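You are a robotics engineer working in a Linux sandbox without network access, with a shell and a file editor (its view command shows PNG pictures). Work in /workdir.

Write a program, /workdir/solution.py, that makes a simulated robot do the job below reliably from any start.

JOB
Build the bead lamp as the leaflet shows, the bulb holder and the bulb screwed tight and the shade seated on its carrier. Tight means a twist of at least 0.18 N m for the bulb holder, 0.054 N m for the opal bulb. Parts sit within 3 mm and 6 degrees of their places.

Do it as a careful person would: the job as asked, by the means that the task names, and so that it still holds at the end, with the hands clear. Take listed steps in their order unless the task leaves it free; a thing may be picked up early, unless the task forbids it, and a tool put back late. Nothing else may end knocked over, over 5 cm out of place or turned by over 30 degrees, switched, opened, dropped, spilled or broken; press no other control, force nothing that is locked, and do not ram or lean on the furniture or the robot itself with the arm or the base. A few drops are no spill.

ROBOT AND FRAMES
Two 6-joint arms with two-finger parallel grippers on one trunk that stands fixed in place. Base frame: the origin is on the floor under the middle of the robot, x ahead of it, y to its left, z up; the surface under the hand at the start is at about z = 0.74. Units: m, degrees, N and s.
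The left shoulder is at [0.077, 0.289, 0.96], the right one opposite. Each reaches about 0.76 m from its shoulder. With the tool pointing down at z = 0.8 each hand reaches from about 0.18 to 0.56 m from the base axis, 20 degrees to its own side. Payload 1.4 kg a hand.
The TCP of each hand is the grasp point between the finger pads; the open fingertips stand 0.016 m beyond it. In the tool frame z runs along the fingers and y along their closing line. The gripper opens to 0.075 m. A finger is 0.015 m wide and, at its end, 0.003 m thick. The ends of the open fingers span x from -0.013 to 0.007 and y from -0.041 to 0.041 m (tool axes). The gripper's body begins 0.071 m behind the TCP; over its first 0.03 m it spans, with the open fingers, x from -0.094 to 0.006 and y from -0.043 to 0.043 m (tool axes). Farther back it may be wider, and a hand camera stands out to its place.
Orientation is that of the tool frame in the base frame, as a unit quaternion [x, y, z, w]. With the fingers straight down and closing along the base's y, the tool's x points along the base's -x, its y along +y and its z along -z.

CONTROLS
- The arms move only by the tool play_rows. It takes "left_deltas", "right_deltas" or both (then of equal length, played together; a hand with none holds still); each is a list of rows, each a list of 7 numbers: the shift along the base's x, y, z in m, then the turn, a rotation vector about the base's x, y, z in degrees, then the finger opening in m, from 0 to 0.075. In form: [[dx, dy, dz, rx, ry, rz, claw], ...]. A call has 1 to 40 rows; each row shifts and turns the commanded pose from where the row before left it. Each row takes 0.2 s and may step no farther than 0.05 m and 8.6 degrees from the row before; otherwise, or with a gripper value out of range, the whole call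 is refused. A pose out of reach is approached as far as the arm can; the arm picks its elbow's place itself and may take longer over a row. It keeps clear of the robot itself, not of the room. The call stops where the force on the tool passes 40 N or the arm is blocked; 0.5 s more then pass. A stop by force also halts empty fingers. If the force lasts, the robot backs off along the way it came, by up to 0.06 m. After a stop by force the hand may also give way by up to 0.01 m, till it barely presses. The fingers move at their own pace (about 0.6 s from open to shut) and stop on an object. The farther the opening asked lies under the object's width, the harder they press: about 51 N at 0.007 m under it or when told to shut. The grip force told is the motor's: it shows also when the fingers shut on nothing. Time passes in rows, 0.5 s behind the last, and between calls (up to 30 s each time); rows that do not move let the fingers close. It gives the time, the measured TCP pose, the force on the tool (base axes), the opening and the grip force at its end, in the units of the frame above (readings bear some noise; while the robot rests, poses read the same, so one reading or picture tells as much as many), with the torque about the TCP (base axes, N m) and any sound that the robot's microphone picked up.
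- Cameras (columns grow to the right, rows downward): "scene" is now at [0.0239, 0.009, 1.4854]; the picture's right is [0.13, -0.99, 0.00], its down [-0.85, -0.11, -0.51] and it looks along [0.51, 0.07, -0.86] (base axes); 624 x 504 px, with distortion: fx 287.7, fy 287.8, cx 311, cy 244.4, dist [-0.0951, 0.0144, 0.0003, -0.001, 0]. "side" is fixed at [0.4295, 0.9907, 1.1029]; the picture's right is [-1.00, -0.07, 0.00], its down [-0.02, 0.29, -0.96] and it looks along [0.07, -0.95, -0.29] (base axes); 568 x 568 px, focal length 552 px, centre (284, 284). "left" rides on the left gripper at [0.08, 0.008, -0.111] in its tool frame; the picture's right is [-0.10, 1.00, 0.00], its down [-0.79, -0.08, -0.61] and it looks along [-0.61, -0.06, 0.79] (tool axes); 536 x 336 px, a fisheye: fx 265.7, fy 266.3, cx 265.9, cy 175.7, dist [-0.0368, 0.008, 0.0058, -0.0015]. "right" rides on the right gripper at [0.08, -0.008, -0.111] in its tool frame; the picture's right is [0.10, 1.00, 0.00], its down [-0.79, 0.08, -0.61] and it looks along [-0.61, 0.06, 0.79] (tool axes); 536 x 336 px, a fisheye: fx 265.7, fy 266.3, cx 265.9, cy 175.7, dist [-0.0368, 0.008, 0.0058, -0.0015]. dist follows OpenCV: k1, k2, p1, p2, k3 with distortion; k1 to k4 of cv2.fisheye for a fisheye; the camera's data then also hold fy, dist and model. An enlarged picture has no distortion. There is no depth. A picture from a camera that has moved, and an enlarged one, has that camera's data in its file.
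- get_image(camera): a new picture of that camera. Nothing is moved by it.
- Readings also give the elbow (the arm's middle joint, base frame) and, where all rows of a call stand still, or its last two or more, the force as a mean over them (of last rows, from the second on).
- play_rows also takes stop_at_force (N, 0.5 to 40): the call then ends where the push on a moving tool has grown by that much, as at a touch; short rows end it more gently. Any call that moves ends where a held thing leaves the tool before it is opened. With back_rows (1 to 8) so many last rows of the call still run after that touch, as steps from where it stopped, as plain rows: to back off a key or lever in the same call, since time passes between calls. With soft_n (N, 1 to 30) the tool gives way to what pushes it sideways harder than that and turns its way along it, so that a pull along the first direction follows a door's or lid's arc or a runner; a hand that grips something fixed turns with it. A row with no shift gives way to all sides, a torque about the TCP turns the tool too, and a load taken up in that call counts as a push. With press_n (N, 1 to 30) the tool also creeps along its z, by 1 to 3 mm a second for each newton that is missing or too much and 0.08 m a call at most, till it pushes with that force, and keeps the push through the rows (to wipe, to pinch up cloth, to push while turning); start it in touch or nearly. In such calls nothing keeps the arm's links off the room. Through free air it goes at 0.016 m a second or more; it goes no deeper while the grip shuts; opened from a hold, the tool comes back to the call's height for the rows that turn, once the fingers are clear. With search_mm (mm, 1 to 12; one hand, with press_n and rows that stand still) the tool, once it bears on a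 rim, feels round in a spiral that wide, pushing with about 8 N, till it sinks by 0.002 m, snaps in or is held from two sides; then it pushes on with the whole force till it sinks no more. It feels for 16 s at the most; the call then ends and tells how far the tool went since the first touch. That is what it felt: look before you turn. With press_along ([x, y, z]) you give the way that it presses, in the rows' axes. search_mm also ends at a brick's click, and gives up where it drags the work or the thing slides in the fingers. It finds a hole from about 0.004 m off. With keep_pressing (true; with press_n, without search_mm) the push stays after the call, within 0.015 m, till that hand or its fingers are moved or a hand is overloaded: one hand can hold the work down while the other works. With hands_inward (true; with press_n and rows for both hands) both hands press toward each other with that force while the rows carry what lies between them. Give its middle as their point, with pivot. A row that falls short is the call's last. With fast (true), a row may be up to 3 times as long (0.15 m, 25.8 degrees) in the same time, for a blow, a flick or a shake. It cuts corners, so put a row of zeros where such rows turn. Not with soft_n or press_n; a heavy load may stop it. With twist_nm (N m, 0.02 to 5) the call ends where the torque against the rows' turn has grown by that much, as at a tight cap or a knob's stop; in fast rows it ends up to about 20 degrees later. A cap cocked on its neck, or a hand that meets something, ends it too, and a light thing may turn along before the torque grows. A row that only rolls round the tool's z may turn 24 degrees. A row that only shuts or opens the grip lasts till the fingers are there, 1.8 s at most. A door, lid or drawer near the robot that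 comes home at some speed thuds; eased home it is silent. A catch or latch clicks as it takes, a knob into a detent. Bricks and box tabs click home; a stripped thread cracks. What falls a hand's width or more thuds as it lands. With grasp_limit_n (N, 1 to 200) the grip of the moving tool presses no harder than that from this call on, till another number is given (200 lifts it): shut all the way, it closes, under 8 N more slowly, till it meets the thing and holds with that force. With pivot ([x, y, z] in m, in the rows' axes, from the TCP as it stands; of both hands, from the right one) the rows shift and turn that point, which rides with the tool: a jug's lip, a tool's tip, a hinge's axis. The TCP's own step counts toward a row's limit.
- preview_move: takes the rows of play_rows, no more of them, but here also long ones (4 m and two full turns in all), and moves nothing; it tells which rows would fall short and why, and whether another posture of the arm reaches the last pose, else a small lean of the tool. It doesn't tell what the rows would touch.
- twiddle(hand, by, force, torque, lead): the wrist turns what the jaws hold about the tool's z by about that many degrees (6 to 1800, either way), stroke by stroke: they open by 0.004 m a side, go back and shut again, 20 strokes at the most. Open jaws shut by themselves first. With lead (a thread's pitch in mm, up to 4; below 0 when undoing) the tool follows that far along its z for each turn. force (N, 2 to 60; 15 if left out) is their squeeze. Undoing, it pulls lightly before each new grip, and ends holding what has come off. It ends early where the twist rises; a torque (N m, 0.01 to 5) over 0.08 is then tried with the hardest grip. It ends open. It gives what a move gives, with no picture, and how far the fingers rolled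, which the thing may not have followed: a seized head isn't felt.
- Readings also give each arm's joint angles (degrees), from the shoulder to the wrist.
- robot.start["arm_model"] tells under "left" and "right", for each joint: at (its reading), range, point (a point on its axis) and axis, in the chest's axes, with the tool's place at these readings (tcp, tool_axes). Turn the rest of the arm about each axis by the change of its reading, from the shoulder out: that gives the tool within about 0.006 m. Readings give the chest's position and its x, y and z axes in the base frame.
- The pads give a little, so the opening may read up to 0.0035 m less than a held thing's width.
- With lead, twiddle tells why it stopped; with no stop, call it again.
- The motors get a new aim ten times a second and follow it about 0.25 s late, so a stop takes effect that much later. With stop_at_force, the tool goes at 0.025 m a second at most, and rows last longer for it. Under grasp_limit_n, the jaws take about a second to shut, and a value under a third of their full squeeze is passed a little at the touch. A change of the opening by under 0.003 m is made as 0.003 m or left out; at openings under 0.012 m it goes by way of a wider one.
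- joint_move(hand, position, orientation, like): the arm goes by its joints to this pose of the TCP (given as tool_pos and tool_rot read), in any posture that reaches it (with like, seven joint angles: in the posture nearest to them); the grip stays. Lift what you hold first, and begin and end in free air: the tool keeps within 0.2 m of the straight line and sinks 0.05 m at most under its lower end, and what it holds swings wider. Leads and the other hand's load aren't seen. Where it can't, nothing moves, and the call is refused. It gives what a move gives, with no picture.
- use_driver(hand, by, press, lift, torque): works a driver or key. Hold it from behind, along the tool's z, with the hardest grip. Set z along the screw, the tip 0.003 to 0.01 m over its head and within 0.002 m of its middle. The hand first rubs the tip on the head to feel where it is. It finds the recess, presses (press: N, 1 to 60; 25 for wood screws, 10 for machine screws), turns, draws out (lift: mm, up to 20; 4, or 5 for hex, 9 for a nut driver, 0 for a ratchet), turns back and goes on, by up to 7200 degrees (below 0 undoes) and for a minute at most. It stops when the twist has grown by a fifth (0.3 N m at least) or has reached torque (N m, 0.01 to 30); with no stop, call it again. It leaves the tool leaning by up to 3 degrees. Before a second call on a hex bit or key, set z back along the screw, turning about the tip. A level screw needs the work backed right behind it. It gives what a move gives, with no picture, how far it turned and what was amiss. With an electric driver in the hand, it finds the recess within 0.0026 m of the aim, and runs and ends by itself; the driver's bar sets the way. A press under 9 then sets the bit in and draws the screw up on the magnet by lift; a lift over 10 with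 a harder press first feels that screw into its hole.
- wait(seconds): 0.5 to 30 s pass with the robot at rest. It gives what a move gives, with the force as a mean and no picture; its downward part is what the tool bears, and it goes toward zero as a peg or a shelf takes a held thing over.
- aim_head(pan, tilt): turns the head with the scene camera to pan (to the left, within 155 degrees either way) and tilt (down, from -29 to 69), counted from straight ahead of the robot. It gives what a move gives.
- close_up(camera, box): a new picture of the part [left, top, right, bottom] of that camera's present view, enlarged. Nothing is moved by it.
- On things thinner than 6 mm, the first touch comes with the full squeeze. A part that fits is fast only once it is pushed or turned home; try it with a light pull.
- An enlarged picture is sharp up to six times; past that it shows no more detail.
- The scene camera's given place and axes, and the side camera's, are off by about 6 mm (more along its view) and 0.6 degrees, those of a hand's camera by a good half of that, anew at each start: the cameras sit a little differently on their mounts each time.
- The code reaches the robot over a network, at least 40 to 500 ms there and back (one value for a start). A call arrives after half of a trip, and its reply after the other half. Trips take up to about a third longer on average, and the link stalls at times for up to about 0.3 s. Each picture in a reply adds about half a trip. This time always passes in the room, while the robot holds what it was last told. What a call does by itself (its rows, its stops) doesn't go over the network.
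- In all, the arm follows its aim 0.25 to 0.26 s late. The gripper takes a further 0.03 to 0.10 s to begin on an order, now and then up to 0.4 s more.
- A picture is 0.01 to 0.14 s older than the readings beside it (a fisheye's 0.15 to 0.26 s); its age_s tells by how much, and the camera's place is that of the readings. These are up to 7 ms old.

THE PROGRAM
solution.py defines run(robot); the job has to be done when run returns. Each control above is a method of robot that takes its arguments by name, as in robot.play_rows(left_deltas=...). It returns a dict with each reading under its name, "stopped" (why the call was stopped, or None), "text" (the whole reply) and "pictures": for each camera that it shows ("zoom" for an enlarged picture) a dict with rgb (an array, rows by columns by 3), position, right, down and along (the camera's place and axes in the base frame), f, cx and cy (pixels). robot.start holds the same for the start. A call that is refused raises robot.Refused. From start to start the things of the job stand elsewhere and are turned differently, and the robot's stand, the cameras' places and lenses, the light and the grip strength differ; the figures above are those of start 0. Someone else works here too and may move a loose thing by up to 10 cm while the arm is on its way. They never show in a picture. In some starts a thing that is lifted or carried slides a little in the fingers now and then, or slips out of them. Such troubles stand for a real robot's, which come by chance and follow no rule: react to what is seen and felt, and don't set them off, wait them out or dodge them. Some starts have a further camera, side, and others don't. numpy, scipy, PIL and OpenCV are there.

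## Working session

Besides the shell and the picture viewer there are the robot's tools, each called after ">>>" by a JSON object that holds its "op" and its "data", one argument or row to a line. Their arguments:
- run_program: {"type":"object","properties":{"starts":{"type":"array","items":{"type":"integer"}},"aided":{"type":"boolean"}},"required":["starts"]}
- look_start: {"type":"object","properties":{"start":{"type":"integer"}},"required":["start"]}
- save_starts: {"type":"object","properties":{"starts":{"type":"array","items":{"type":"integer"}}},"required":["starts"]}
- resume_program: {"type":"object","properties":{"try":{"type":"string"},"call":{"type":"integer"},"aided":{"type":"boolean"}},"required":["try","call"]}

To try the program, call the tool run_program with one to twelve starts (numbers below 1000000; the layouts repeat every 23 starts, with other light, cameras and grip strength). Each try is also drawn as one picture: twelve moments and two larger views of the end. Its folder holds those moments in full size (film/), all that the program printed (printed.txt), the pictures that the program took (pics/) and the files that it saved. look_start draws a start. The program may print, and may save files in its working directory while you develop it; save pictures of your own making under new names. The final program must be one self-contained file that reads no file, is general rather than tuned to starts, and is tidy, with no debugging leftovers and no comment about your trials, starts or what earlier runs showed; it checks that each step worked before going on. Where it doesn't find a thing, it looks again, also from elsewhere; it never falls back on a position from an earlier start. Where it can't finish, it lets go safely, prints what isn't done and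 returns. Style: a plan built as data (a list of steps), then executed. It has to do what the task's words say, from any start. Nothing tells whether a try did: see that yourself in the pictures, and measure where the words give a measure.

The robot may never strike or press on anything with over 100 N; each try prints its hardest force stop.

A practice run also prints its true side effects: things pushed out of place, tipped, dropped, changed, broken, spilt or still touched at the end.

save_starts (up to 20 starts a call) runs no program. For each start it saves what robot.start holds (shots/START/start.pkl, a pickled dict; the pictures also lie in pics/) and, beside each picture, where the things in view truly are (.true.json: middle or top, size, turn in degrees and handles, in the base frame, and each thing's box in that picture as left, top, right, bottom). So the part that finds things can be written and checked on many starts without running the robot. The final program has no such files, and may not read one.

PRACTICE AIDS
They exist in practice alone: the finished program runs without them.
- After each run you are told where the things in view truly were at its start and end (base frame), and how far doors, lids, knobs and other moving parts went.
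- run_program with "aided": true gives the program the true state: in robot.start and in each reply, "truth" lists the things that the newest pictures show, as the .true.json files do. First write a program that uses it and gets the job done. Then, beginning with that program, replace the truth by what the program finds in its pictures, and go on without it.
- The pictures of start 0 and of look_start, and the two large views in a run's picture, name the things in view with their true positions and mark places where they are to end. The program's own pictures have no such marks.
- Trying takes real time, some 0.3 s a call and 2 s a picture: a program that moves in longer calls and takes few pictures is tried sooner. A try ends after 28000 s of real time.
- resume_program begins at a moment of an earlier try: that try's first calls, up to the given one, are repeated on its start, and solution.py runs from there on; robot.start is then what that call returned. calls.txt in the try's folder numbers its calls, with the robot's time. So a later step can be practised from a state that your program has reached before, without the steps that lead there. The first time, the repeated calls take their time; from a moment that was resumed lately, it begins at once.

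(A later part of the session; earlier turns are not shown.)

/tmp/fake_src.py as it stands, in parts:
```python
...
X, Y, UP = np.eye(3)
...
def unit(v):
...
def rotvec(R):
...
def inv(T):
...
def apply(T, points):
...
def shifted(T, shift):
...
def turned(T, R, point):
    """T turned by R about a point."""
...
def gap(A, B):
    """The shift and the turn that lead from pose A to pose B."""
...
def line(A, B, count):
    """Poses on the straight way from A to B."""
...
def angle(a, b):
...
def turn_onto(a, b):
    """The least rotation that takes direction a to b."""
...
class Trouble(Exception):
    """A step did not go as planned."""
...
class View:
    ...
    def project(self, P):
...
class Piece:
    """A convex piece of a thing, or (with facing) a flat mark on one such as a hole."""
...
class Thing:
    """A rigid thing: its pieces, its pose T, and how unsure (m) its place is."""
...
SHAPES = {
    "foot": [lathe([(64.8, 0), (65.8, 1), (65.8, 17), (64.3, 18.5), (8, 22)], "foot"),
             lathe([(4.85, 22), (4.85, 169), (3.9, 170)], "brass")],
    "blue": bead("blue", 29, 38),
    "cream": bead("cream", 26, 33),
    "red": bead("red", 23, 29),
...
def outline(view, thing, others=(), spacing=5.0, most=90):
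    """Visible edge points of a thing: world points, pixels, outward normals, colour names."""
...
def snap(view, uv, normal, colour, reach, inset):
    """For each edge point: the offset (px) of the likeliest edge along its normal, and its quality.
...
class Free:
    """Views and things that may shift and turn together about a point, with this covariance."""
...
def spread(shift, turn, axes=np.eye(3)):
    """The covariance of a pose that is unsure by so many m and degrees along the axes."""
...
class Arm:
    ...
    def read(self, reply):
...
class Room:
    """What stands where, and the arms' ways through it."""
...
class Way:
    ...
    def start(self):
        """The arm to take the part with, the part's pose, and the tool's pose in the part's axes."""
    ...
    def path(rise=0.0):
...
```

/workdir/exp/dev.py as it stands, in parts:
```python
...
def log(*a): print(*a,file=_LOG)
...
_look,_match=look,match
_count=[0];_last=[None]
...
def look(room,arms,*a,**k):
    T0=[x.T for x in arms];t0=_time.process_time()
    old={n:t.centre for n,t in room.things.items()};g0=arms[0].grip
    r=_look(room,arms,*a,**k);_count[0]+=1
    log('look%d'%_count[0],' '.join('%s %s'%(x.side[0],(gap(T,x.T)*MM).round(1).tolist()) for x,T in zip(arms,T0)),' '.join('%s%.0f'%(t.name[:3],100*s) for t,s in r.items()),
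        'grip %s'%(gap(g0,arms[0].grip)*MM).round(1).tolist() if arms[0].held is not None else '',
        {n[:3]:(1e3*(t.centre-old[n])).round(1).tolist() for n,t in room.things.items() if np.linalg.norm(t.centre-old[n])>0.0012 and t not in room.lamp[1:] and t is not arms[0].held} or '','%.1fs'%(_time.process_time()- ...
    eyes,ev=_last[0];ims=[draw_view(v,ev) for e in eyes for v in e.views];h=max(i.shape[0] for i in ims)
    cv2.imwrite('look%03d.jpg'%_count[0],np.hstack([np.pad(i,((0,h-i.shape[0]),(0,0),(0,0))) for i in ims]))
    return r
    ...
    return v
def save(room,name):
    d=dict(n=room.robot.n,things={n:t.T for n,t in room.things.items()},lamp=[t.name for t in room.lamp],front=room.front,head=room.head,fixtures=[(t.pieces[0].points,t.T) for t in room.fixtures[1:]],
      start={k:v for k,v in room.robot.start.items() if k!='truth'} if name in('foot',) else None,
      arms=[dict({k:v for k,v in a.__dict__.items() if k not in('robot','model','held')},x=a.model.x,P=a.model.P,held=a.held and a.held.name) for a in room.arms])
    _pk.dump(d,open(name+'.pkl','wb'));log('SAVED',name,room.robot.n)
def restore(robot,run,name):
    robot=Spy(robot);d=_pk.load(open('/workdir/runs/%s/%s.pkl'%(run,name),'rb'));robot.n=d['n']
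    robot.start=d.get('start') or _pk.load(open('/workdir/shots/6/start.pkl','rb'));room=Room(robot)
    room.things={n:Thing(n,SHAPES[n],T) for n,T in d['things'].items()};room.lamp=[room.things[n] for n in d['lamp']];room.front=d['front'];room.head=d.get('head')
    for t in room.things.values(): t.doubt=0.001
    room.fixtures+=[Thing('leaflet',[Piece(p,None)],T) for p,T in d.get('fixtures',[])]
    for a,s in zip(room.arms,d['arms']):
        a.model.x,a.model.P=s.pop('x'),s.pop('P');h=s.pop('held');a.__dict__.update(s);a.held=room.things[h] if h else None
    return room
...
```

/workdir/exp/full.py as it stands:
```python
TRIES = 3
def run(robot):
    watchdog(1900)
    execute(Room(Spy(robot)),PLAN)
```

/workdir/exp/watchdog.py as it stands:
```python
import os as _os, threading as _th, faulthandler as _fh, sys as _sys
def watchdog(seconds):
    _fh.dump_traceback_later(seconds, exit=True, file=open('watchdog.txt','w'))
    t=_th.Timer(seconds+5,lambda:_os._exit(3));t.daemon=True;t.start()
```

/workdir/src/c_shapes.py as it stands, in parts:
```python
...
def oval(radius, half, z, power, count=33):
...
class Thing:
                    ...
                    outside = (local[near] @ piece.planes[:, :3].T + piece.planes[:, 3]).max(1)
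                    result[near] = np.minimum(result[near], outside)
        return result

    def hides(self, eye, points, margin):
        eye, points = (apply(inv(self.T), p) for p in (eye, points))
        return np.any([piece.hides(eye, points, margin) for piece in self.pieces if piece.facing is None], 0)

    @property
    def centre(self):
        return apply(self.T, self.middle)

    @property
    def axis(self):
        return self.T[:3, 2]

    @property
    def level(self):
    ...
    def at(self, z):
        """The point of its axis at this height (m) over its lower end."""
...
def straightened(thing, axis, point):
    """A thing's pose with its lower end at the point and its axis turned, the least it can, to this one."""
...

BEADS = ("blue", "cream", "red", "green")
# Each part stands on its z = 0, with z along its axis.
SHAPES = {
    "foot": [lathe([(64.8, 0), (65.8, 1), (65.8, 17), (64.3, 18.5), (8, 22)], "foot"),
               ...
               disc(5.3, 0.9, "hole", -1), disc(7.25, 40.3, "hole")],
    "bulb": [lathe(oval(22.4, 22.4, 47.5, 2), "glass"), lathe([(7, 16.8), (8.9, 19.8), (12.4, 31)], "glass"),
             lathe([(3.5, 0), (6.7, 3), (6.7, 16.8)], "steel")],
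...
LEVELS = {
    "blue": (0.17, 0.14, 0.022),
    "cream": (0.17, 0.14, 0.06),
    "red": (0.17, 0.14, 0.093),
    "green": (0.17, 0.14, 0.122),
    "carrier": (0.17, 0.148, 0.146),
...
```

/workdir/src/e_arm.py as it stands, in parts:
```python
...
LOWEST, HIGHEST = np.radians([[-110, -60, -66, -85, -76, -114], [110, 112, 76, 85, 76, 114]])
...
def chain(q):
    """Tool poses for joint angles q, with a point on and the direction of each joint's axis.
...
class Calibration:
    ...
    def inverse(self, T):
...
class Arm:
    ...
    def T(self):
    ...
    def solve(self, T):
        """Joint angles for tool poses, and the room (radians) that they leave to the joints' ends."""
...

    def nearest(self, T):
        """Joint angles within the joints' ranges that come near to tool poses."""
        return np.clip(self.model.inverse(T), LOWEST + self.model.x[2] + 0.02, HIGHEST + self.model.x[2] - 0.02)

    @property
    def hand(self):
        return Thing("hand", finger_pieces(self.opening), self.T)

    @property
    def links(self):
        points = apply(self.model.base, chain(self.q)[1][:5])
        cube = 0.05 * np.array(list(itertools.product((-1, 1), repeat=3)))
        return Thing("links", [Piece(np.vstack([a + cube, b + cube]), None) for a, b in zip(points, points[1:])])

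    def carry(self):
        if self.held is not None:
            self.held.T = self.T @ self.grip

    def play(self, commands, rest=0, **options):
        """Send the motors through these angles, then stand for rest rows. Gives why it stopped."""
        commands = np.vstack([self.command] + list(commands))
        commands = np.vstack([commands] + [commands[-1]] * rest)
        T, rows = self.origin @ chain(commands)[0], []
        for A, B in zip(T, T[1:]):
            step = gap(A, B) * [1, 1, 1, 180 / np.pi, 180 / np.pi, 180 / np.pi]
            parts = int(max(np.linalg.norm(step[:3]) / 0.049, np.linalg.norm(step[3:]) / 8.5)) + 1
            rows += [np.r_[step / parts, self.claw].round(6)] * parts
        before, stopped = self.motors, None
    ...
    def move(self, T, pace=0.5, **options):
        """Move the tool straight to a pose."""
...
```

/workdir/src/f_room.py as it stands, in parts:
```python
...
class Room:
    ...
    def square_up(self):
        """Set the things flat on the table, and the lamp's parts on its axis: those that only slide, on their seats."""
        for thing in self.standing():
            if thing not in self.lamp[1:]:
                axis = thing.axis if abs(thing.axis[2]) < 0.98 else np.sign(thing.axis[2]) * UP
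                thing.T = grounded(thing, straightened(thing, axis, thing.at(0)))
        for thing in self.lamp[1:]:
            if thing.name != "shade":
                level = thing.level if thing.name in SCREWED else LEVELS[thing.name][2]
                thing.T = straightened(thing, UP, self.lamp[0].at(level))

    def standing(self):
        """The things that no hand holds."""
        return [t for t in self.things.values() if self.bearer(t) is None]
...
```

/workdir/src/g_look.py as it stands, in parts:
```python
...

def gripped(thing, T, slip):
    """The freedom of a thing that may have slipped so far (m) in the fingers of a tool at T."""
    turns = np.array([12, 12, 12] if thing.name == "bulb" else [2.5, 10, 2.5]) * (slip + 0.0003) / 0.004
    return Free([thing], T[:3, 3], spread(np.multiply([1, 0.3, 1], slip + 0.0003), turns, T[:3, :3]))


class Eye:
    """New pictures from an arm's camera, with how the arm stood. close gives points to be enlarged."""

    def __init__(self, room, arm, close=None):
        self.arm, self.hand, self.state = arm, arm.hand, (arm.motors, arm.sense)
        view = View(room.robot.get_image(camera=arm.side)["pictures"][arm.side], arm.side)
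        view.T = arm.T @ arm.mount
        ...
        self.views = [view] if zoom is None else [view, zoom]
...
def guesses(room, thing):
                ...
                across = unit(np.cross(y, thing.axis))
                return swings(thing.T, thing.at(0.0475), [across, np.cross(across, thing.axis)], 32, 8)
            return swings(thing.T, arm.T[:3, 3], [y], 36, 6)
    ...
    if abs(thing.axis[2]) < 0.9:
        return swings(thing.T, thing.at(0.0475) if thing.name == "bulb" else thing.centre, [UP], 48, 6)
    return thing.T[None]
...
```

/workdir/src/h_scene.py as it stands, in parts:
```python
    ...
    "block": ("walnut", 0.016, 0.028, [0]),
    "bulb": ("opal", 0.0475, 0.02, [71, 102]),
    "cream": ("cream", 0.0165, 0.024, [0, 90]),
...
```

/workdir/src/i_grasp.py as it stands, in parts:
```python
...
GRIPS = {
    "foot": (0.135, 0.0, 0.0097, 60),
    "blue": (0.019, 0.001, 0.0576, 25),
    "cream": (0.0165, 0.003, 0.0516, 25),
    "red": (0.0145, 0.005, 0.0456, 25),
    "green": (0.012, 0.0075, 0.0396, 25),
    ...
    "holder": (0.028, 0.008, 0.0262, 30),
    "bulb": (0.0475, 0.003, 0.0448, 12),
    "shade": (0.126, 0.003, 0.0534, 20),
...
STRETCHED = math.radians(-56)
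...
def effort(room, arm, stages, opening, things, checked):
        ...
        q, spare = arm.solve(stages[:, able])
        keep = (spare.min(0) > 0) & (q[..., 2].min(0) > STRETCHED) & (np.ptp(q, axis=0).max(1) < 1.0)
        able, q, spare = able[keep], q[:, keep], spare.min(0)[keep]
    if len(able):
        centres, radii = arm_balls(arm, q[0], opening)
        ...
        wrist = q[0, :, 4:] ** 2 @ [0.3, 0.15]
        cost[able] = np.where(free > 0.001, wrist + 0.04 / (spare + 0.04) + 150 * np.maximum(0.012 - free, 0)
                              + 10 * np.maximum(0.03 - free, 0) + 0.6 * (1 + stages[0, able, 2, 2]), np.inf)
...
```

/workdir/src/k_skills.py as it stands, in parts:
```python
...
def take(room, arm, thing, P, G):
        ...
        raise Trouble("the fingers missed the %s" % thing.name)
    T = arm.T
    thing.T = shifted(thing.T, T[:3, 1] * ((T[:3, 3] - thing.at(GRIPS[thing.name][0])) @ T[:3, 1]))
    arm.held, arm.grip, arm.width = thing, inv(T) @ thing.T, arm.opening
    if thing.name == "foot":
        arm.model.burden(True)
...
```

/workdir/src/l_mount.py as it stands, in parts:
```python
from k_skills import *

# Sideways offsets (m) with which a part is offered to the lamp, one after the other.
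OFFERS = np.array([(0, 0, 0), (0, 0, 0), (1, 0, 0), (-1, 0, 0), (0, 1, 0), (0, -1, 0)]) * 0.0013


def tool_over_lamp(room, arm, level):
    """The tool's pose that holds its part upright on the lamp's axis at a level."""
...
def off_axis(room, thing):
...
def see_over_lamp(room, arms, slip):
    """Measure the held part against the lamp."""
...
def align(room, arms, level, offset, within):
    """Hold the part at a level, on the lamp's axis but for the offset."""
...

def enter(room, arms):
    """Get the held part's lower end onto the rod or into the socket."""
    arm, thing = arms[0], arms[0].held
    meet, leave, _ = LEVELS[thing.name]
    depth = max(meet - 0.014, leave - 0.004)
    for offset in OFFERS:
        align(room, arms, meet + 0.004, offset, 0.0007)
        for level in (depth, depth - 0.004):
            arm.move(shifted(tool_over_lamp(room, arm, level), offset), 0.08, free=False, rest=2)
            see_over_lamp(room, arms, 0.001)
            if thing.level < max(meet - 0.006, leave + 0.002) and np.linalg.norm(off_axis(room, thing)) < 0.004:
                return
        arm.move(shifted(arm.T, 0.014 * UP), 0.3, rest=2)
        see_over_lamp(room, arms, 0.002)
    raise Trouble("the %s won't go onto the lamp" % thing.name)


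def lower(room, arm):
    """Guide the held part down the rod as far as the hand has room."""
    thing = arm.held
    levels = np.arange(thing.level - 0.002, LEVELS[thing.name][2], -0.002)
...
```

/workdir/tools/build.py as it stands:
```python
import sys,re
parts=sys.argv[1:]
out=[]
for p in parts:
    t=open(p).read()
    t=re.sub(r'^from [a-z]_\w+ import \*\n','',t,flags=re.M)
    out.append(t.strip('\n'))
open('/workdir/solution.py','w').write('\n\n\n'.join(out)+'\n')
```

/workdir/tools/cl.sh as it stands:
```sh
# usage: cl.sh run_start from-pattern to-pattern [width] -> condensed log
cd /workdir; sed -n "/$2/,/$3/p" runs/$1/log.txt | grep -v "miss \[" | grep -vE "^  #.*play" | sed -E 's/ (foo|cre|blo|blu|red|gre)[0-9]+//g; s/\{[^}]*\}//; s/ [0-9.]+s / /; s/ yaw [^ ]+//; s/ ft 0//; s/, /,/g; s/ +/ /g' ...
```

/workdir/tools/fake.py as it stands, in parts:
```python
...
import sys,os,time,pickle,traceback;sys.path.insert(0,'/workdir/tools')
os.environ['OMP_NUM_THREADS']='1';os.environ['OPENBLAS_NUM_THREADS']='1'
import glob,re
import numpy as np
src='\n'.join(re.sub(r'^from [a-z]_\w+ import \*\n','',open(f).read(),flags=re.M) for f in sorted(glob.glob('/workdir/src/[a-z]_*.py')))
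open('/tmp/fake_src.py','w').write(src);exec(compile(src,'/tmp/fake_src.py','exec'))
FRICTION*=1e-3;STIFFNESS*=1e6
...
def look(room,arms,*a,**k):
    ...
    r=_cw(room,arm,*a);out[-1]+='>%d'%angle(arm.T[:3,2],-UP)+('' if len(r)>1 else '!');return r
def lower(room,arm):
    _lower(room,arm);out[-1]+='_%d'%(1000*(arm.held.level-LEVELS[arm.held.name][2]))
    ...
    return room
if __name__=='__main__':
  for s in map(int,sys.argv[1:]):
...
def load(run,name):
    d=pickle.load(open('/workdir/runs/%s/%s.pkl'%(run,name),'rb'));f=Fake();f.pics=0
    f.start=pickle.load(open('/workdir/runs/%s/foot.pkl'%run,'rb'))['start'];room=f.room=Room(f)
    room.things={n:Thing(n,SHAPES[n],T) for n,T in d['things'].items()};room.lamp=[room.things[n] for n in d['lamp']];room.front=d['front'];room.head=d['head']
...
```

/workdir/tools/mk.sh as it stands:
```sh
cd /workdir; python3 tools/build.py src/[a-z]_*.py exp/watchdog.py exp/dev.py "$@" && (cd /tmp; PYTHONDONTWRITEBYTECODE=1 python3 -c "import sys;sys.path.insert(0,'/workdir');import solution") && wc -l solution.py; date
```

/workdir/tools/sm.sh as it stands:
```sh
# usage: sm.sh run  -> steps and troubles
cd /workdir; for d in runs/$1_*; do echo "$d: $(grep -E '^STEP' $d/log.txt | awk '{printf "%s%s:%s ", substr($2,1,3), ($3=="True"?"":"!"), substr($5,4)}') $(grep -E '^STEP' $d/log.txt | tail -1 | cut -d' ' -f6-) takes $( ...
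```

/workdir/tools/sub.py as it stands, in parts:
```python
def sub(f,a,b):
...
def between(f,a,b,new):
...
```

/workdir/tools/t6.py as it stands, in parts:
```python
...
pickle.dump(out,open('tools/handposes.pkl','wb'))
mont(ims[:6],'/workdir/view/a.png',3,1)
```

```bash
cd /workdir; python3 - <<'E'
import sys; sys.path.insert(0,'tools')
from sub import *
between('src/e_arm.py','    def nearest(self, T):','    @property\n    def hand','''    def nearest(self, T):
        """Joint angles within the joints' ranges that take the TCP to these poses, the tool leaning if it must."""
        low, high = LOWEST + self.model.x[2] + 0.02, HIGHEST + self.model.x[2] - 0.02
        q, goal = np.clip(self.model.inverse(T), low, high), inv(self.model.base) @ T @ inv(self.model.tool)
        for _ in range(4):
            now, points, axes = chain(q)
            J = np.concatenate([np.cross(axes, now[..., None, :3, 3] - points), 0.03 * axes], -1)
            J *= ((q > low) & (q < high))[..., None]
            turn = rotvec(goal[..., :3, :3] @ np.swapaxes(now[..., :3, :3], -1, -2))
            miss = np.concatenate([goal[..., :3, 3] - now[..., :3, 3], 0.03 * turn], -1)
            step = np.linalg.solve(J @ np.swapaxes(J, -1, -2) + 1e-4 * np.eye(6), J @ miss[..., None])
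            q = np.clip(q + step[..., 0], low, high)
        return q

''')
sub('src/e_arm.py','''    def carry(self):
        if self.held is not None:
            self.held.T = self.T @ self.grip
''','''    def carry(self):
        if self.held is not None:
            self.held.T = self.T @ self.grip

    def square_grip(self):
        """Set the held part midway between the pads and, unless they hold a globe, square to their closing line."""
        if self.held is not None:
            globe, axis = self.held.name == "bulb", self.grip[:3, 2]
            point = apply(self.grip, (GLOBE if globe else -self.grip[:3, 3] @ axis) * UP)
            R = np.eye(3) if globe else turn_onto(axis, unit(axis * [1, 0, 1]))
            self.grip = shifted(turned(self.grip, R, point), -point[1] * Y)
            self.carry()
''')
sub('src/c_shapes.py','BEADS = ("blue", "cream", "red", "green")\n','BEADS = ("blue", "cream", "red", "green")\nGLOBE = 0.0475\n')
sub('src/c_shapes.py','oval(22.4, 22.4, 47.5, 2)','oval(22.4, 22.4, 1000 * GLOBE, 2)')
sub('src/g_look.py','thing.at(0.0475), [across','thing.at(GLOBE), [across')
sub('src/g_look.py','thing.at(0.0475) if','thing.at(GLOBE) if')
sub('src/h_scene.py','("opal", 0.0475,','("opal", GLOBE,')
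sub('src/i_grasp.py','"bulb": (0.0475,','"bulb": (GLOBE,')
sub('src/f_room.py','''                thing.T = straightened(thing, UP, self.lamp[0].at(level))
''','''                thing.T = straightened(thing, UP, self.lamp[0].at(level))
        for arm in self.arms:
            arm.square_grip()
''')
between('src/g_look.py','def gripped(','class Eye','''def gripped(thing, T, slip):
    """The freedom of a thing that may have slipped so far (m) in the fingers of a tool at T."""
    slip += 0.0003
    turns = 3000 * slip if thing.name == "bulb" else [0.8, 2500 * slip, 0.8]
    return Free([thing], T[:3, 3], spread([slip, 0.0006, slip], turns, T[:3, :3]))


''')
sub('src/k_skills.py','''    T = arm.T
    thing.T = shifted(thing.T, T[:3, 1] * ((T[:3, 3] - thing.at(GRIPS[thing.name][0])) @ T[:3, 1]))
    arm.held, arm.grip, arm.width = thing, inv(T) @ thing.T, arm.opening
''','''    T = arm.T
    arm.held, arm.grip, arm.width = thing, inv(T) @ thing.T, arm.opening
''')
sub('src/i_grasp.py','''        keep = (spare.min(0) > 0) & (q[..., 2].min(0) > STRETCHED) & (np.ptp(q, axis=0).max(1) < 1.0)
        able, q, spare = able[keep], q[:, keep], spare.min(0)[keep]
''','''        spare = np.minimum(spare, q[..., 2] - STRETCHED).min(0)
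        keep = (spare > 0) & (np.ptp(q, axis=0).max(1) < 1.0)
        able, q, spare = able[keep], q[:, keep], spare[keep]
''')
sub('src/i_grasp.py','wrist + 0.04 / (spare + 0.04) + 150','wrist + 0.14 / (spare + 0.04) + 150')
between('src/l_mount.py','# Sideways offsets','def tool_over_lamp','')
between('src/l_mount.py','def enter(','def lower(','''def enter(room, arms):
    """Get the held part's lower end onto the rod or into the socket, aiming off against the side that it misses to."""
    arm, thing = arms[0], arms[0].held
    meet, leave, _ = LEVELS[thing.name]
    depth, offset = max(meet - 0.014, leave - 0.004), np.zeros(3)
    for _ in range(OFFERS):
        align(room, arms, meet + 0.004, offset, 0.0007)
        for level in (depth, depth - 0.004):
            arm.move(shifted(tool_over_lamp(room, arm, level), offset), 0.08, free=False, rest=2)
            see_over_lamp(room, arms, 0.001)
            miss = off_axis(room, thing)
            if thing.level < max(meet - 0.006, leave + 0.002) and np.linalg.norm(miss) < 0.004:
                return
        offset = 0.7 * offset - 0.0008 * unit(miss)
        arm.move(shifted(arm.T, 0.014 * UP), 0.3, rest=2)
        see_over_lamp(room, arms, 0.002)
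    raise Trouble("the %s won't go onto the lamp" % thing.name)


''')
sub('src/l_mount.py','from k_skills import *\n\n','from k_skills import *\n\nOFFERS = 6\n\n\n')
sub('exp/dev.py','''    r=_look(room,arms,*a,**k);_count[0]+=1
''','''    st=_pk.loads(_pk.dumps(state(room)));st.update(doubts={n:t.doubt for n,t in room.things.items()},sides=[x.side for x in arms],args=[x.name if isinstance(x,Thing) else x for x in a])
    r=_look(room,arms,*a,**k);_count[0]+=1
    st['truth']=room.robot.truth;_pk.dump(st,open('look%03d.pkl'%_count[0],'wb'))
''')
between('exp/dev.py','def save(','def restore(','''def state(room):
    return dict(n=room.robot.n,things={n:t.T for n,t in room.things.items()},lamp=[t.name for t in room.lamp],front=room.front,head=room.head,fixtures=[(t.pieces[0].points,t.T) for t in room.fixtures[1:]],
      arms=[dict({k:v for k,v in a.__dict__.items() if k not in('robot','model','held')},x=a.model.x,P=a.model.P,held=a.held and a.held.name) for a in room.arms])
def save(room,name):
    d=dict(state(room),start={k:v for k,v in room.robot.start.items() if k!='truth'} if name in('foot',) else None)
    _pk.dump(d,open(name+'.pkl','wb'));log('SAVED',name,room.robot.n)
''')
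E
sed -n 1,8p src/l_mount.py; python3 /tmp/t1.py; python3 tools/fake.py 0 8 9 2 13 2>&1 | cut -c1-260
```

```text
from k_skills import *

OFFERS = 6


def tool_over_lamp(room, arm, level):
    """The tool's pose that holds its part upright on the lamp's axis at a level."""
    return straightened(arm.held, UP, room.lamp[0].at(level)) @ inv(arm.grip)
025_start8 left 24 17.999999999999986 0 [-40.279  33.676 -30.077  81.674 -17.959  72.819] [ 0. -0.  0. -0. -0.  0.] [0.004 0.004 0.004 0.004] [0.004]
025_start8 left 24 17.999999999999986 0.03 [-40.28   31.484 -33.387  83.72  -17.775  72.017] [ 0.    -0.     0.     0.035  0.044 -0.013] [0.008 0.009 0.009 0.009] [0.007]
025_start0 right 26 8.999999999999984 0 [ 34.074  23.967 -16.197  80.539  -8.361  75.948] [-0.  0. -0.  0. -0. -0.] [0.003 0.003 0.004 0.004 0.004] [0.004]
025_start0 right 26 8.999999999999984 0.03 [ 33.846  21.105 -18.932  82.266  -7.965  75.401] [-0.    -0.     0.    -0.042  0.051 -0.007] [0.007 0.008 0.008 0.008 0.007] [0.006]
0 shaR20 fooL39 [ 0.32 -0.1 ] bluR27>27_55 creR24>24_19 redL38>38_0 greL24>23_1 carL20>20_1 holL15>74 [R240/2] bulR33 bulL22>47 [R234/0] shaR41>42 | 864s 268c 137p cpu16
8 fooL33 [0.38 0.03] bluL23>23_57 creL27>27_17 redL18>18_0 greR21>21_1 carL24>24_0 RAKE shaR45 shaL41 [ 0.56 -0.31] holR47>42 [L228/2] bulR52>23 [L150/17] shaL44>45 | 893s 277c 141p cpu11
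9 fooL27 [0.34 0.07] bluL15>15_61 creL29>30_17 redR29>30_0 greL18>18_1 carL23>24_1 holR29 holR21>69 [L240/0] bulL51 bulL16>54 [L228/2] shaL50>51 | 856s 270c 137p cpu18
2 holR9 fooL41 [ 0.38 -0.11] bluR30>30_55 creL30>30_17 redL36>36_0 greR27>27_1 carL29>29_0 holR14>74 [R234/0] RAKE shaR62 [ 0.7  -0.28] bulR49 bulR4>66 [R234/2] shaR50>50 | 903s 284c 143p cpu18
13 bulR11 fooL33 [ 0.38 -0.11] bluL45>44_39 creR33>33_15 redL30>30_0 RAKE shaR65 [0.54 0.05] greL36>36_0 carL29>30_1 holL5>84 [R234/0] bulR22>49 [R186/5] shaR56>57 | 877s 272c 139p cpu12
```

```bash
cd /workdir; sh tools/mk.sh exp/full.py; rm -rf runs/00* runs/01[0-2]* runs/023_*/film; du -sh runs
```

```text
2322 solution.py
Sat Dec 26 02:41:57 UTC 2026
1.2G	runs
```

>>> {"op": "run_program", "data": {
  "starts": [25,36,30,44,1,3,4,10],
  "aided": true
}}

```text
start 25: the program ran to its end; ended at 1232 s after 749 calls; force stops 0; side effects: none; picture: runs/026_start25/film.png
truly, at the start (base frame, m): weighted lamp foot middle [0.574, 0.014, 0.825], turned -63.0 degrees; blue lamp bead middle [0.408, 0.135, 0.759], turned 105.0 degrees; cream lamp bead middle [0.505, 0.212, 0.756], turned -119.0 degrees; red lamp bead middle [0.618, 0.197, 0.754], turned -54.0 degrees; green lamp bead middle [0.396, 0.047, 0.752], turned 124.0 degrees; brass shade carrier middle [0.422, 0.38, 0.748], turned 11.0 degrees; coiled rope shade middle [0.441, -0.315, 0.806], turned -163.0 degrees; bulb holder middle [0.349, -0.049, 0.753], turned -152.0 degrees; opal bulb middle [0.747, -0.127, 0.757], turned 142.0 degrees; drilled bulb block middle [0.57, -0.13, 0.751], turned -90.0 degrees
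truly, at the end (base frame, m): weighted lamp foot middle [0.383, -0.104, 0.825], turned -86.0 degrees; blue lamp bead middle [0.383, -0.104, 0.781], turned 70.0 degrees; cream lamp bead middle [0.383, -0.103, 0.816], turned -155.0 degrees; red lamp bead middle [0.382, -0.103, 0.847], turned -91.0 degrees; green lamp bead middle [0.382, -0.104, 0.874], turned 99.0 degrees; brass shade carrier middle [0.382, -0.104, 0.894], turned -96.0 degrees; coiled rope shade middle [0.381, -0.105, 0.955], turned -171.0 degrees; bulb holder middle [0.383, -0.104, 0.923], turned -162.0 degrees; opal bulb middle [0.383, -0.104, 0.962], turned 42.0 degrees
TROUBLE t=43 the holder lies badly in the fingers @ stand>bring>fetch>onward
TROUBLE t=82 the holder lies badly in the fingers @ stand>bring>fetch>onward
The lamp is built.

start 36: the program ran to its end; ended at 573 s after 404 calls; force stops 0; side effects: bl green is still touched; picture: runs/026_start36/film.png
truly, at the start (base frame, m): weighted lamp foot middle [0.518, 0.062, 0.825], turned -5.0 degrees; blue lamp bead middle [0.642, 0.109, 0.759], turned 100.0 degrees; cream lamp bead middle [0.389, 0.167, 0.756], turned 113.0 degrees; red lamp bead middle [0.418, 0.26, 0.754], turned 13.0 degrees; green lamp bead middle [0.715, 0.001, 0.752], turned 125.0 degrees; brass shade carrier middle [0.503, 0.472, 0.748], turned 62.0 degrees; coiled rope shade middle [0.567, -0.372, 0.806], turned -42.0 degrees; bulb holder middle [0.374, 0.059, 0.753], turned 155.0 degrees; opal bulb middle [0.383, -0.093, 0.757], turned 119.0 degrees; drilled bulb block middle [0.57, -0.18, 0.751], turned -90.0 degrees
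truly, at the end (base frame, m): weighted lamp foot middle [0.384, -0.11, 0.825], turned -19.0 degrees; blue lamp bead middle [0.383, -0.109, 0.781], turned 55.0 degrees; cream lamp bead middle [0.383, -0.11, 0.816], turned 80.0 degrees; red lamp bead middle [0.383, -0.11, 0.847], turned -42.0 degrees; green lamp bead middle [0.17, 0.444, 1.002], turned -150.0 degrees; brass shade carrier middle [0.503, 0.472, 0.748], turned 62.0 degrees; coiled rope shade middle [0.443, 0.235, 0.806], turned 30.0 degrees; bulb holder middle [0.374, 0.059, 0.753], turned 155.0 degrees; opal bulb middle [0.458, -0.274, 0.757], turned 91.0 degrees
TROUBLE t=547 the green doesn't show in the fingers @ thread>hover>see_over_lamp>see_held
TROUBLE t=556 the left arm has no clear way @ recover>free_hand>put_down>travel
TROUBLE t=558 the left arm has no clear way @ recover>free_hand>put_down>travel
Given up. Not done: thread the green bead, put on the shade carrier, screw on the bulb holder, screw in the bulb, seat the shade.
TROUBLE t=560 the left arm has no clear way @ free_hand>put_down>travel
TROUBLE t=562 the left arm has no clear way @ free_hand>put_down>travel

start 30: the program ran to its end; ended at 1053 s after 654 calls; force stops 0; side effects: none; picture: runs/026_start30/film.png
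truly, at the start (base frame, m): weighted lamp foot middle [0.593, 0.052, 0.825], turned -58.0 degrees; blue lamp bead middle [0.396, 0.17, 0.759], turned -17.0 degrees; cream lamp bead middle [0.543, 0.268, 0.756], turned -159.0 degrees; red lamp bead middle [0.549, 0.186, 0.754], turned -99.0 degrees; green lamp bead middle [0.44, 0.282, 0.752], turned -96.0 degrees; brass shade carrier middle [0.541, 0.444, 0.748], turned 130.0 degrees; coiled rope shade middle [0.514, -0.369, 0.806], turned -75.0 degrees; bulb holder middle [0.502, -0.101, 0.753], turned 62.0 degrees; opal bulb middle [0.75, -0.09, 0.757], turned -18.0 degrees
truly, at the end (base frame, m): weighted lamp foot middle [0.385, 0.053, 0.825], turned -66.0 degrees; blue lamp bead middle [0.385, 0.052, 0.781], turned 12.0 degrees; cream lamp bead middle [0.384, 0.053, 0.816], turned -179.0 degrees; red lamp bead middle [0.384, 0.053, 0.847], turned -132.0 degrees; green lamp bead middle [0.384, 0.053, 0.874], turned -146.0 degrees; brass shade carrier middle [0.384, 0.053, 0.894], turned 87.0 degrees; coiled rope shade middle [0.386, 0.051, 0.955], turned 4.0 degrees; bulb holder middle [0.385, 0.053, 0.923], turned -176.0 degrees; opal bulb middle [0.385, 0.053, 0.962], turned -163.0 degrees
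TROUBLE t=221 the green is not where it was @ thread>hover>fetch>take
TROUBLE t=1012 the shade sits askew @ cover
TROUBLE t=1028 the shade is not where it was @ cover>hover>fetch>take
TROUBLE t=1046 the shade is not where it was @ cover>hover>fetch>take
Given up. Not done: seat the shade.

start 44: the program ran to its end; ended at 1107 s after 696 calls; force stops 0; side effects: none; picture: runs/026_start44/film.png
truly, at the start (base frame, m): weighted lamp foot middle [0.446, 0.108, 0.825], turned -90.0 degrees; blue lamp bead middle [0.322, 0.038, 0.759], turned -18.0 degrees; cream lamp bead middle [0.302, 0.28, 0.756], turned 178.0 degrees; red lamp bead middle [0.498, 0.294, 0.754], turned 103.0 degrees; green lamp bead middle [0.477, 0.223, 0.752], turned -93.0 degrees; brass shade carrier middle [0.373, 0.543, 0.748], turned 159.0 degrees; coiled rope shade middle [0.379, -0.259, 0.806], turned 115.0 degrees; bulb holder middle [0.6, 0.022, 0.753], turned -125.0 degrees; opal bulb middle [0.258, -0.105, 0.757], turned 133.0 degrees; drilled bulb block middle [0.47, -0.03, 0.751], turned -90.0 degrees
truly, at the end (base frame, m): weighted lamp foot middle [0.302, 0.153, 0.825], turned -163.0 degrees; blue lamp bead middle [0.301, 0.153, 0.781], turned -76.0 degrees; cream lamp bead middle [0.302, 0.153, 0.816], turned 120.0 degrees; red lamp bead middle [0.301, 0.153, 0.847], turned -21.0 degrees; green lamp bead middle [0.302, 0.154, 0.874], turned 179.0 degrees; brass shade carrier middle [0.302, 0.153, 0.894], turned 13.0 degrees; coiled rope shade middle [0.302, 0.154, 0.955], turned 106.0 degrees; bulb holder middle [0.302, 0.153, 0.923], turned 148.0 degrees; opal bulb middle [0.302, 0.153, 0.962], turned -151.0 degrees
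TROUBLE t=748 the holder doesn't show on the lamp @ screw>see_screwed
The lamp is built.

start 1: the program ran to its end; ended at 1151 s after 567 calls; force stops 0; side effects: none; picture: runs/026_start1/film.png
truly, at the start (base frame, m): weighted lamp foot middle [0.34, -0.108, 0.825], turned 94.0 degrees; blue lamp bead middle [0.385, 0.278, 0.759], turned -54.0 degrees; cream lamp bead middle [0.496, 0.019, 0.756], turned -74.0 degrees; red lamp bead middle [0.374, 0.042, 0.754], turned -132.0 degrees; green lamp bead middle [0.28, 0.031, 0.752], turned 54.0 degrees; brass shade carrier middle [0.415, 0.486, 0.748], turned -166.0 degrees; coiled rope shade middle [0.533, -0.38, 0.806], turned 120.0 degrees; bulb holder middle [0.489, 0.092, 0.753], turned 20.0 degrees; opal bulb middle [0.469, -0.099, 0.765], turned 108.0 degrees; drilled bulb block middle [0.463, -0.147, 0.751], turned -100.0 degrees
truly, at the end (base frame, m): weighted lamp foot middle [0.34, -0.108, 0.825], turned 92.0 degrees; blue lamp bead middle [0.34, -0.108, 0.781], turned -113.0 degrees; cream lamp bead middle [0.339, -0.108, 0.816], turned -108.0 degrees; red lamp bead middle [0.341, -0.109, 0.847], turned -148.0 degrees; green lamp bead middle [0.339, -0.108, 0.874], turned 40.0 degrees; brass shade carrier middle [0.34, -0.109, 0.894], turned 71.0 degrees; coiled rope shade middle [0.341, -0.107, 0.955], turned -179.0 degrees; bulb holder middle [0.34, -0.108, 0.923], turned 170.0 degrees; opal bulb middle [0.34, -0.108, 0.962], turned 176.0 degrees; drilled bulb block middle [0.463, -0.147, 0.751], turned -100.0 degrees
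TROUBLE t=50 the blue slipped out of the fingers @ thread>hover>travel>follow>follow>play
TROUBLE t=444 the holder is not where it was @ screw>thread>hover>fetch>take
The lamp is built.

start 3: the program ran to its end; ended at 1107 s after 575 calls; force stops 0; side effects: none; picture: runs/026_start3/film.png
truly, at the start (base frame, m): weighted lamp foot middle [0.495, 0.123, 0.825], turned 175.0 degrees; blue lamp bead middle [0.37, 0.364, 0.759], turned -16.0 degrees; cream lamp bead middle [0.457, 0.252, 0.756], turned -97.0 degrees; red lamp bead middle [0.284, 0.201, 0.754], turned -145.0 degrees; green lamp bead middle [0.536, 0.312, 0.752], turned -123.0 degrees; brass shade carrier middle [0.415, 0.577, 0.748], turned 116.0 degrees; coiled rope shade middle [0.527, -0.219, 0.806], turned 41.0 degrees; bulb holder middle [0.36, 0.148, 0.753], turned -136.0 degrees; opal bulb middle [0.297, -0.142, 0.757], turned -44.0 degrees; drilled bulb block middle [0.47, -0.03, 0.751], turned -90.0 degrees
truly, at the end (base frame, m): weighted lamp foot middle [0.292, 0.012, 0.825], turned 158.0 degrees; blue lamp bead middle [0.292, 0.012, 0.781], turned -80.0 degrees; cream lamp bead middle [0.291, 0.012, 0.816], turned -146.0 degrees; red lamp bead middle [0.292, 0.012, 0.847], turned 179.0 degrees; green lamp bead middle [0.292, 0.013, 0.874], turned -177.0 degrees; brass shade carrier middle [0.292, 0.012, 0.894], turned -19.0 degrees; coiled rope shade middle [0.292, 0.014, 0.955], turned 80.0 degrees; bulb holder middle [0.292, 0.012, 0.923], turned 64.0 degrees; opal bulb middle [0.292, 0.012, 0.962], turned 108.0 degrees
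TROUBLE t=291 the green is not where it was @ thread>hover>fetch>take
The lamp is built.

start 4: the program ran to its end; ended at 1170 s after 694 calls; force stops 0; side effects: none; picture: runs/026_start4/film.png
truly, at the start (base frame, m): weighted lamp foot middle [0.613, 0.02, 0.825], turned 29.0 degrees; blue lamp bead middle [0.378, 0.028, 0.759], turned -100.0 degrees; cream lamp bead middle [0.486, 0.201, 0.756], turned 135.0 degrees; red lamp bead middle [0.57, 0.253, 0.754], turned 109.0 degrees; green lamp bead middle [0.405, 0.158, 0.752], turned 71.0 degrees; brass shade carrier middle [0.465, 0.396, 0.748], turned 175.0 degrees; coiled rope shade middle [0.439, -0.233, 0.806], turned -86.0 degrees; bulb holder middle [0.456, -0.005, 0.753], turned -80.0 degrees; opal bulb middle [0.666, -0.169, 0.757], turned -168.0 degrees; drilled bulb block middle [0.57, -0.18, 0.751], turned -90.0 degrees
truly, at the end (base frame, m): weighted lamp foot middle [0.385, -0.095, 0.825], turned -16.0 degrees; blue lamp bead middle [0.385, -0.095, 0.781], turned -147.0 degrees; cream lamp bead middle [0.385, -0.095, 0.816], turned 93.0 degrees; red lamp bead middle [0.385, -0.095, 0.847], turned 63.0 degrees; green lamp bead middle [0.385, -0.095, 0.874], turned 13.0 degrees; brass shade carrier middle [0.385, -0.095, 0.894], turned 71.0 degrees; coiled rope shade middle [0.387, -0.094, 0.955], turned -70.0 degrees; bulb holder middle [0.385, -0.095, 0.923], turned 129.0 degrees; opal bulb middle [0.385, -0.095, 0.962], turned 95.0 degrees
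TROUBLE t=351 the green doesn't show in the fingers @ thread>hover>see_over_lamp>see_held
The lamp is built.

start 10: the program ran to its end; ended at 1132 s after 739 calls; force stops 0; side effects: none; picture: runs/026_start10/film.png
truly, at the start (base frame, m): weighted lamp foot middle [0.425, 0.159, 0.825], turned -172.0 degrees; blue lamp bead middle [0.292, 0.274, 0.759], turned 53.0 degrees; cream lamp bead middle [0.606, 0.317, 0.756], turned 151.0 degrees; red lamp bead middle [0.276, 0.169, 0.754], turned -96.0 degrees; green lamp bead middle [0.614, 0.215, 0.752], turned -151.0 degrees; brass shade carrier middle [0.375, 0.443, 0.748], turned 164.0 degrees; coiled rope shade middle [0.469, -0.215, 0.806], turned -50.0 degrees; bulb holder middle [0.539, 0.128, 0.753], turned 124.0 degrees; opal bulb middle [0.458, -0.091, 0.757], turned 82.0 degrees; drilled bulb block middle [0.563, -0.035, 0.751], turned -116.0 degrees
truly, at the end (base frame, m): weighted lamp foot middle [0.302, 0.01, 0.825], turned 111.0 degrees; blue lamp bead middle [0.302, 0.01, 0.781], turned -2.0 degrees; cream lamp bead middle [0.302, 0.01, 0.816], turned 53.0 degrees; red lamp bead middle [0.302, 0.011, 0.847], turned -167.0 degrees; green lamp bead middle [0.302, 0.011, 0.874], turned 124.0 degrees; brass shade carrier middle [0.302, 0.01, 0.894], turned 50.0 degrees; coiled rope shade middle [0.302, 0.011, 0.955], turned -5.0 degrees; bulb holder middle [0.302, 0.01, 0.923], turned -157.0 degrees; opal bulb middle [0.302, 0.01, 0.962], turned 164.0 degrees
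TROUBLE t=45 the foot slipped out of the fingers @ stand>bring>put_down>travel>follow>follow>play
TROUBLE t=788 the bulb doesn't show on the lamp @ screw>thread
The lamp is built.
```

```bash
cd /workdir; sh tools/sm.sh 026; sh tools/cl.sh 026_start36 "SAVED green" "STEP green" 400 | sed -E 's/ (sha|hol|bul|car)[0-9]+//g' | cut -c1-150 | tail -32;  grep -A8 -E "^look.*gre off" runs/026_start36/log.txt | tail -12 | cut -c1-200
```

```text
runs/026_start1: foo:15 blu:139 cre:65 red:77 gre:66 car:73 hol:334 bul:315 sha:55  real=1218 cpu=139 takes 10 aligns 8
runs/026_start10: foo:82 blu:51 cre:70 red:65 gre:71 car:63 hol:312 bul:359 sha:47  real=1267 cpu=184 takes 12 aligns 9
runs/026_start25: foo:169 blu:75 cre:65 red:95 gre:62 car:62 hol:294 bul:349 sha:49  real=1348 cpu=193 takes 14 aligns 10
runs/026_start3: foo:62 blu:60 cre:61 red:97 gre:81 car:87 hol:284 bul:304 sha:59  real=1151 cpu=146 takes 10 aligns 8
runs/026_start30: foo:55 blu:56 cre:52 red:51 gre:68 car:52 hol:271 bul:354 sha!:87  real=1131 cpu=128 takes 14 aligns 8
runs/026_start36: foo:89 blu:51 cre:70 red:251 gre!:97  real=764 cpu=138 takes 7 aligns 8
runs/026_start4: foo:83 blu:93 cre:66 red:79 gre:133 car:85 hol:268 bul:300 sha:53  real=1345 cpu=201 takes 12 aligns 8
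runs/026_start44: foo:53 blu:58 cre:53 red:50 gre:46 car:48 hol:495 bul:245 sha:47  real=1213 cpu=142 takes 12 aligns 9
SAVED green 347
>> rake green shade
>> take right shade 
look62 r [0.3,-1.1,-0.7,0.1,0.1,-0.3] | red off [-0.0,0.0] lev 93.0 tilt 0.0 ERR [1.0,0.0,0.5] tilt 0
look63 r [-0.5,-0.4,-0.8,0.0,0.1,-0.1] | red off [-0.0,0.0] lev 93.0 tilt 0.0 ERR [1.0,0.0,0.5] tilt 0
look64 r [0.0,-0.2,0.0,-0.0,-0.0,-0.0] grip [-1.9,-0.1,1.7,-0.1,-0.4,0.1] 
look65 r [0.0,0.0,0.0,0.0,0.0,0.0] grip [-0.2,0.0,0.2,-0.0,0.2,-0.0] 
>> put_down right 
look66 r [0.0,0.0,0.0,0.0,0.0,0.0] grip [-1.3,-0.1,2.9,0.0,-1.0,-0.0] 
look67 r [-0.0,0.2,0.4,0.1,0.0,0.0] | red off [-0.0,0.0] lev 93.0 tilt 0.0 ERR [1.0,0.0,0.5] tilt 0
SURVEY 2 front 0.302 2.5s
>> take left green 
look68 l [-0.1,0.2,-0.7,-0.1,0.1,0.2] | red off [-0.1,-0.0] lev 93.2 tilt 0.0 ERR [0.9,-0.0,0.6] tilt 0
look69 l [0.4,0.6,-0.0,0.0,-0.1,0.0] | red off [-0.0,0.0] lev 93.1 tilt 0.0 ERR [1.0,0.0,0.5] tilt 0
look70 l [0.1,0.6,-0.3,0.1,-0.0,0.0] grip [4.2,1.3,-8.7,-0.6,-4.5,0.3] 
>> call_watcher left 
look71 l [-0.7,-0.2,-0.3,0.0,0.1,-0.1] r [0.7,0.5,0.8,0.2,-0.2,-0.1] grip [-4.5,-0.2,5.5,-0.0,-1.2,0.1] | gre off [-0.3,-6.8] lev 194.8 tilt 1.3 ERR [
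look72 l [-0.1,-0.1,-0.0,0.0,0.0,0.0] r [-0.1,0.1,-0.1,-0.0,0.0,-0.0] grip [0.0,-0.3,0.0,0.1,0.0,-0.0] | gre off [-0.7,-6.9] lev 194.8 tilt 1.3 ERR [0
TROUBLE t=547 the green doesn't show in the fingers @ thread>hover>see_over_lamp>see_held
>> recover 
>> free_hand right
>> free_hand left
>> put_down left 
TROUBLE t=556 the left arm has no clear way @ recover>free_hand>put_down>travel
>> recover 
>> free_hand right
>> free_hand left
>> put_down left 
TROUBLE t=558 the left arm has no clear way @ recover>free_hand>put_down>travel
STEP green False t=558 dt=97 real=764 cpu=138
look71 l [-0.7, -0.2, -0.3, 0.0, 0.1, -0.1] r [0.7, 0.5, 0.8, 0.2, -0.2, -0.1] bul91 foo85 cre89 sha91 hol77 blu70 car10 red95 gre42 blo98 grip [-4.5, -0.2, 5.5, -0.0, -1.2, 0.1] {'foo': [-0.8, -0.9, 
look72 l [-0.1, -0.1, -0.0, 0.0, 0.0, 0.0] r [-0.1, 0.1, -0.1, -0.0, 0.0, -0.0] bul89 foo85 cre95 sha91 hol80 blu73 car10 red97 gre38 blo96 grip [0.0, -0.3, 0.0, 0.1, 0.0, -0.0] {'bul': [1.2, -1.8, 0.
TROUBLE t=547 the green doesn't show in the fingers @ thread>hover>see_over_lamp>see_held
>> recover 
>> free_hand  right
>> free_hand  left
  #399 t=555.9 play l2  [0.3785, -0.133, 0.9715] F [-4.2, 5.0, -2.4] M [-0.05, -0.05, 0.05] 0.0383 21.6  
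     miss [-0.6, 0.7, -0.1, 0.2, 0.3, -0.1] dq [0.1, 0.2, -1.5, 1.7, -0.2, 0.1] lag [0.01, 1.03, -1.31, 0.38, -0.34, 0.21] lev [48.0, 32.0, 7.0]
>> put_down  left 
TROUBLE t=556 the left arm has no clear way @ recover>free_hand>put_down>travel
```

```bash
cd /workdir; cat > tools/relook.py <<'E'
"""Offline replay of logged looks."""
import sys,os,time,pickle,glob,re,json
os.environ['OMP_NUM_THREADS']='1';os.environ['OPENBLAS_NUM_THREADS']='1'
import numpy as np
_src='\n'.join(re.sub(r'^from [a-z]_\w+ import \*\n','',open(f).read(),flags=re.M) for f in sorted(glob.glob(os.environ.get('SRC','/workdir/src')+'/[a-z]_*.py')))
exec(compile(_src,'src','exec'));cv2.setNumThreads(1)
np.set_printoptions(precision=1,suppress=True,linewidth=170)
MM=np.array([1e3,1e3,1e3,57.3,57.3,57.3])
HH=dict(foot=85,blue=19,cream=16.5,red=14.5,green=12,carrier=8,shade=66,holder=21,bulb=35,block=11)
def _pic(f):
    d=json.load(open(f[:-4]+'.json'));d['rgb']=cv2.imread(f)[:,:,::-1];return d
class Tape:
    def __init__(s,run,n):
        s.fs=[f for f in sorted(glob.glob('/workdir/runs/%s/pics/*.png'%run),key=lambda f:int(os.path.basename(f).split('_')[0])) if int(os.path.basename(f).split('_')[0])>n]
        s.start=pickle.load(open('/workdir/runs/%s/foot.pkl'%run,'rb'))['start']
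    def get_image(s,camera):
        while not s.fs[0].endswith('_%s.png'%camera): s.fs.pop(0)
        return dict(pictures={camera:_pic(s.fs.pop(0))})
    def close_up(s,camera,box):
        assert 'zoom' in s.fs[0],s.fs[0]
        return dict(pictures={'zoom':_pic(s.fs.pop(0))})
def load(run,k):
    d=pickle.load(open('/workdir/runs/%s/look%03d.pkl'%(run,k),'rb'));room=Room(Tape(run,d['n']))
    room.things={n:Thing(n,SHAPES[n],T) for n,T in d['things'].items()};room.lamp=[room.things[n] for n in d['lamp']];room.front=d['front'];room.head=d['head']
    for n,t in room.things.items(): t.doubt=d['doubts'][n]
    room.fixtures+=[Thing('leaflet',[Piece(p,None)],T) for p,T in d['fixtures']]
    for a,s in zip(room.arms,d['arms']):
        a.model.x,a.model.P=s.pop('x'),s.pop('P');h=s.pop('held');a.__dict__.update(s);a.held=room.things[h] if h else None
    arms=[a for s in d['sides'] for a in room.arms if a.side==s]
    return room,arms,[room.things[x] if isinstance(x,str) else x for x in d['args']],d['truth']
LAST=[None];_match=match
def match(room,eyes,*a,**k):
    r=_match(room,eyes,*a,**k);LAST[0]=eyes,r[1];return r
def draw(v,things,only=None,crop=None):
    im=(255*(v.rgb[:,:,::-1]/255.)**0.8).astype(np.uint8).copy();k=1
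    if crop is not None:
        uv=v.project(apply(crop.T,crop.dots));c=(uv.min(0)+uv.max(0))/2;h=0.65*(uv.max(0)-uv.min(0)).max();k=200/h
        M=np.array([[k,0,200-k*c[0]],[0,k,200-k*c[1]]]);im=cv2.warpAffine(im,M,(400,400),flags=cv2.INTER_CUBIC)
    for t in things:
        if t.name=='hand' or only and t is not only: continue
        P,uv,nr,col=outline(v,t,things)
        if len(P)<1: continue
        gain=v.f/np.linalg.norm(P.mean(0)-v.T[:3,3]);o,q=snap(v,uv,nr,col,max(2.5,0.0006*gain),max(3,int(0.0017*gain)))
        for p,oo,qq in zip(uv,o,q):
            if crop is not None: p=M@np.r_[p,1]
            cv2.circle(im,tuple(int(x) for x in (p*16)),18,(0,255,0) if qq>0.3 else (0,0,255) if qq<0.1 else (0,200,255),-1,cv2.LINE_AA,4)
    return im
def err(room,t,tr):
    """Estimate less truth, against the foot if it is seen."""
    if t.name not in tr: return np.full(3,np.nan)
    e=t.at(HH[t.name]/1e3)-np.array(tr[t.name]['centre'])
    if 'foot' in tr and t.name!='foot': e=e-(room.things['foot'].at(0.085)-tr['foot']['centre'])
    return 1e3*e
def relook(run,k,show=False,crop=True):
    room,arms,args,tr=load(run,k);t=args[0] if args else None;g0=arms[0].grip;T0=t.T if t else None;t0=time.time()
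    r=look(room,arms,*args);ims=None
    if show:
        eyes,ev=LAST[0];ims=[draw(e.views[-1],ev,crop=t if crop else None) for e in eyes]
    line='%s %d %s %.2f'%(run,k,t.name[:3],r.get(t,-1))+(' grip %s'%(gap(g0,arms[0].grip)*MM) if arms[0].held else ' moved %s'%(gap(T0,t.T)*MM))+' err %s tilt %.1f/%s %.1fs'%(err(room,t,tr),angle(t.axis,UP),tr.get(t.name,{}).get('tilt'),time.time()-t0)
    return line,ims,room,arms,t,r,tr
def sheet(ims,cols=4,name='/workdir/view/a.png'):
    h=max(i.shape[0] for i in ims);w=max(i.shape[1] for i in ims);ims=[np.pad(i,((0,h-i.shape[0]),(0,w-i.shape[1]),(0,0))) for i in ims]
    ims+=[ims[0]*0]*(-len(ims)%cols);cv2.imwrite(name,np.vstack([np.hstack(ims[i:i+cols]) for i in range(0,len(ims),cols)]))
if __name__=='__main__':
    ims=[]
    for a in sys.argv[1:]:
        run,ks=a.split(':')
        for k in ks.split(','):
            r=relook(run,int(k),True,not os.environ.get('FULL'));print(r[0]);ims+=r[1]
    sheet(ims,int(os.environ.get('COLS',4)))
E
grep -B3 "TROUBLE t=351" runs/026_start4/log.txt | cut -c1-12; python3 tools/relook.py 026_start36:70,71,72 026_start4:44,45
```

```text
     miss [0
look43 r [1.
look44 r [0.
TROUBLE t=35Traceback (most recent call last):
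  File "/workdir/tools/relook.py", line 69, in <module>
    r=relook(run,int(k),True,not os.environ.get('FULL'));print(r[0]);ims+=r[1]
  File "/workdir/tools/relook.py", line 56, in relook
    r=look(room,arms,*args);ims=None
  File "src", line 1180, in look
  File "src", line 1092, in __init__
  File "src", line 1056, in enlarge
  File "src", line 1036, in zoom_of
  File "/workdir/tools/relook.py", line 20, in close_up
    assert 'zoom' in s.fs[0],s.fs[0]
           ^^^^^^^^^^^^^^^^^
AssertionError: /workdir/runs/026_start36/pics/425_left.png
```

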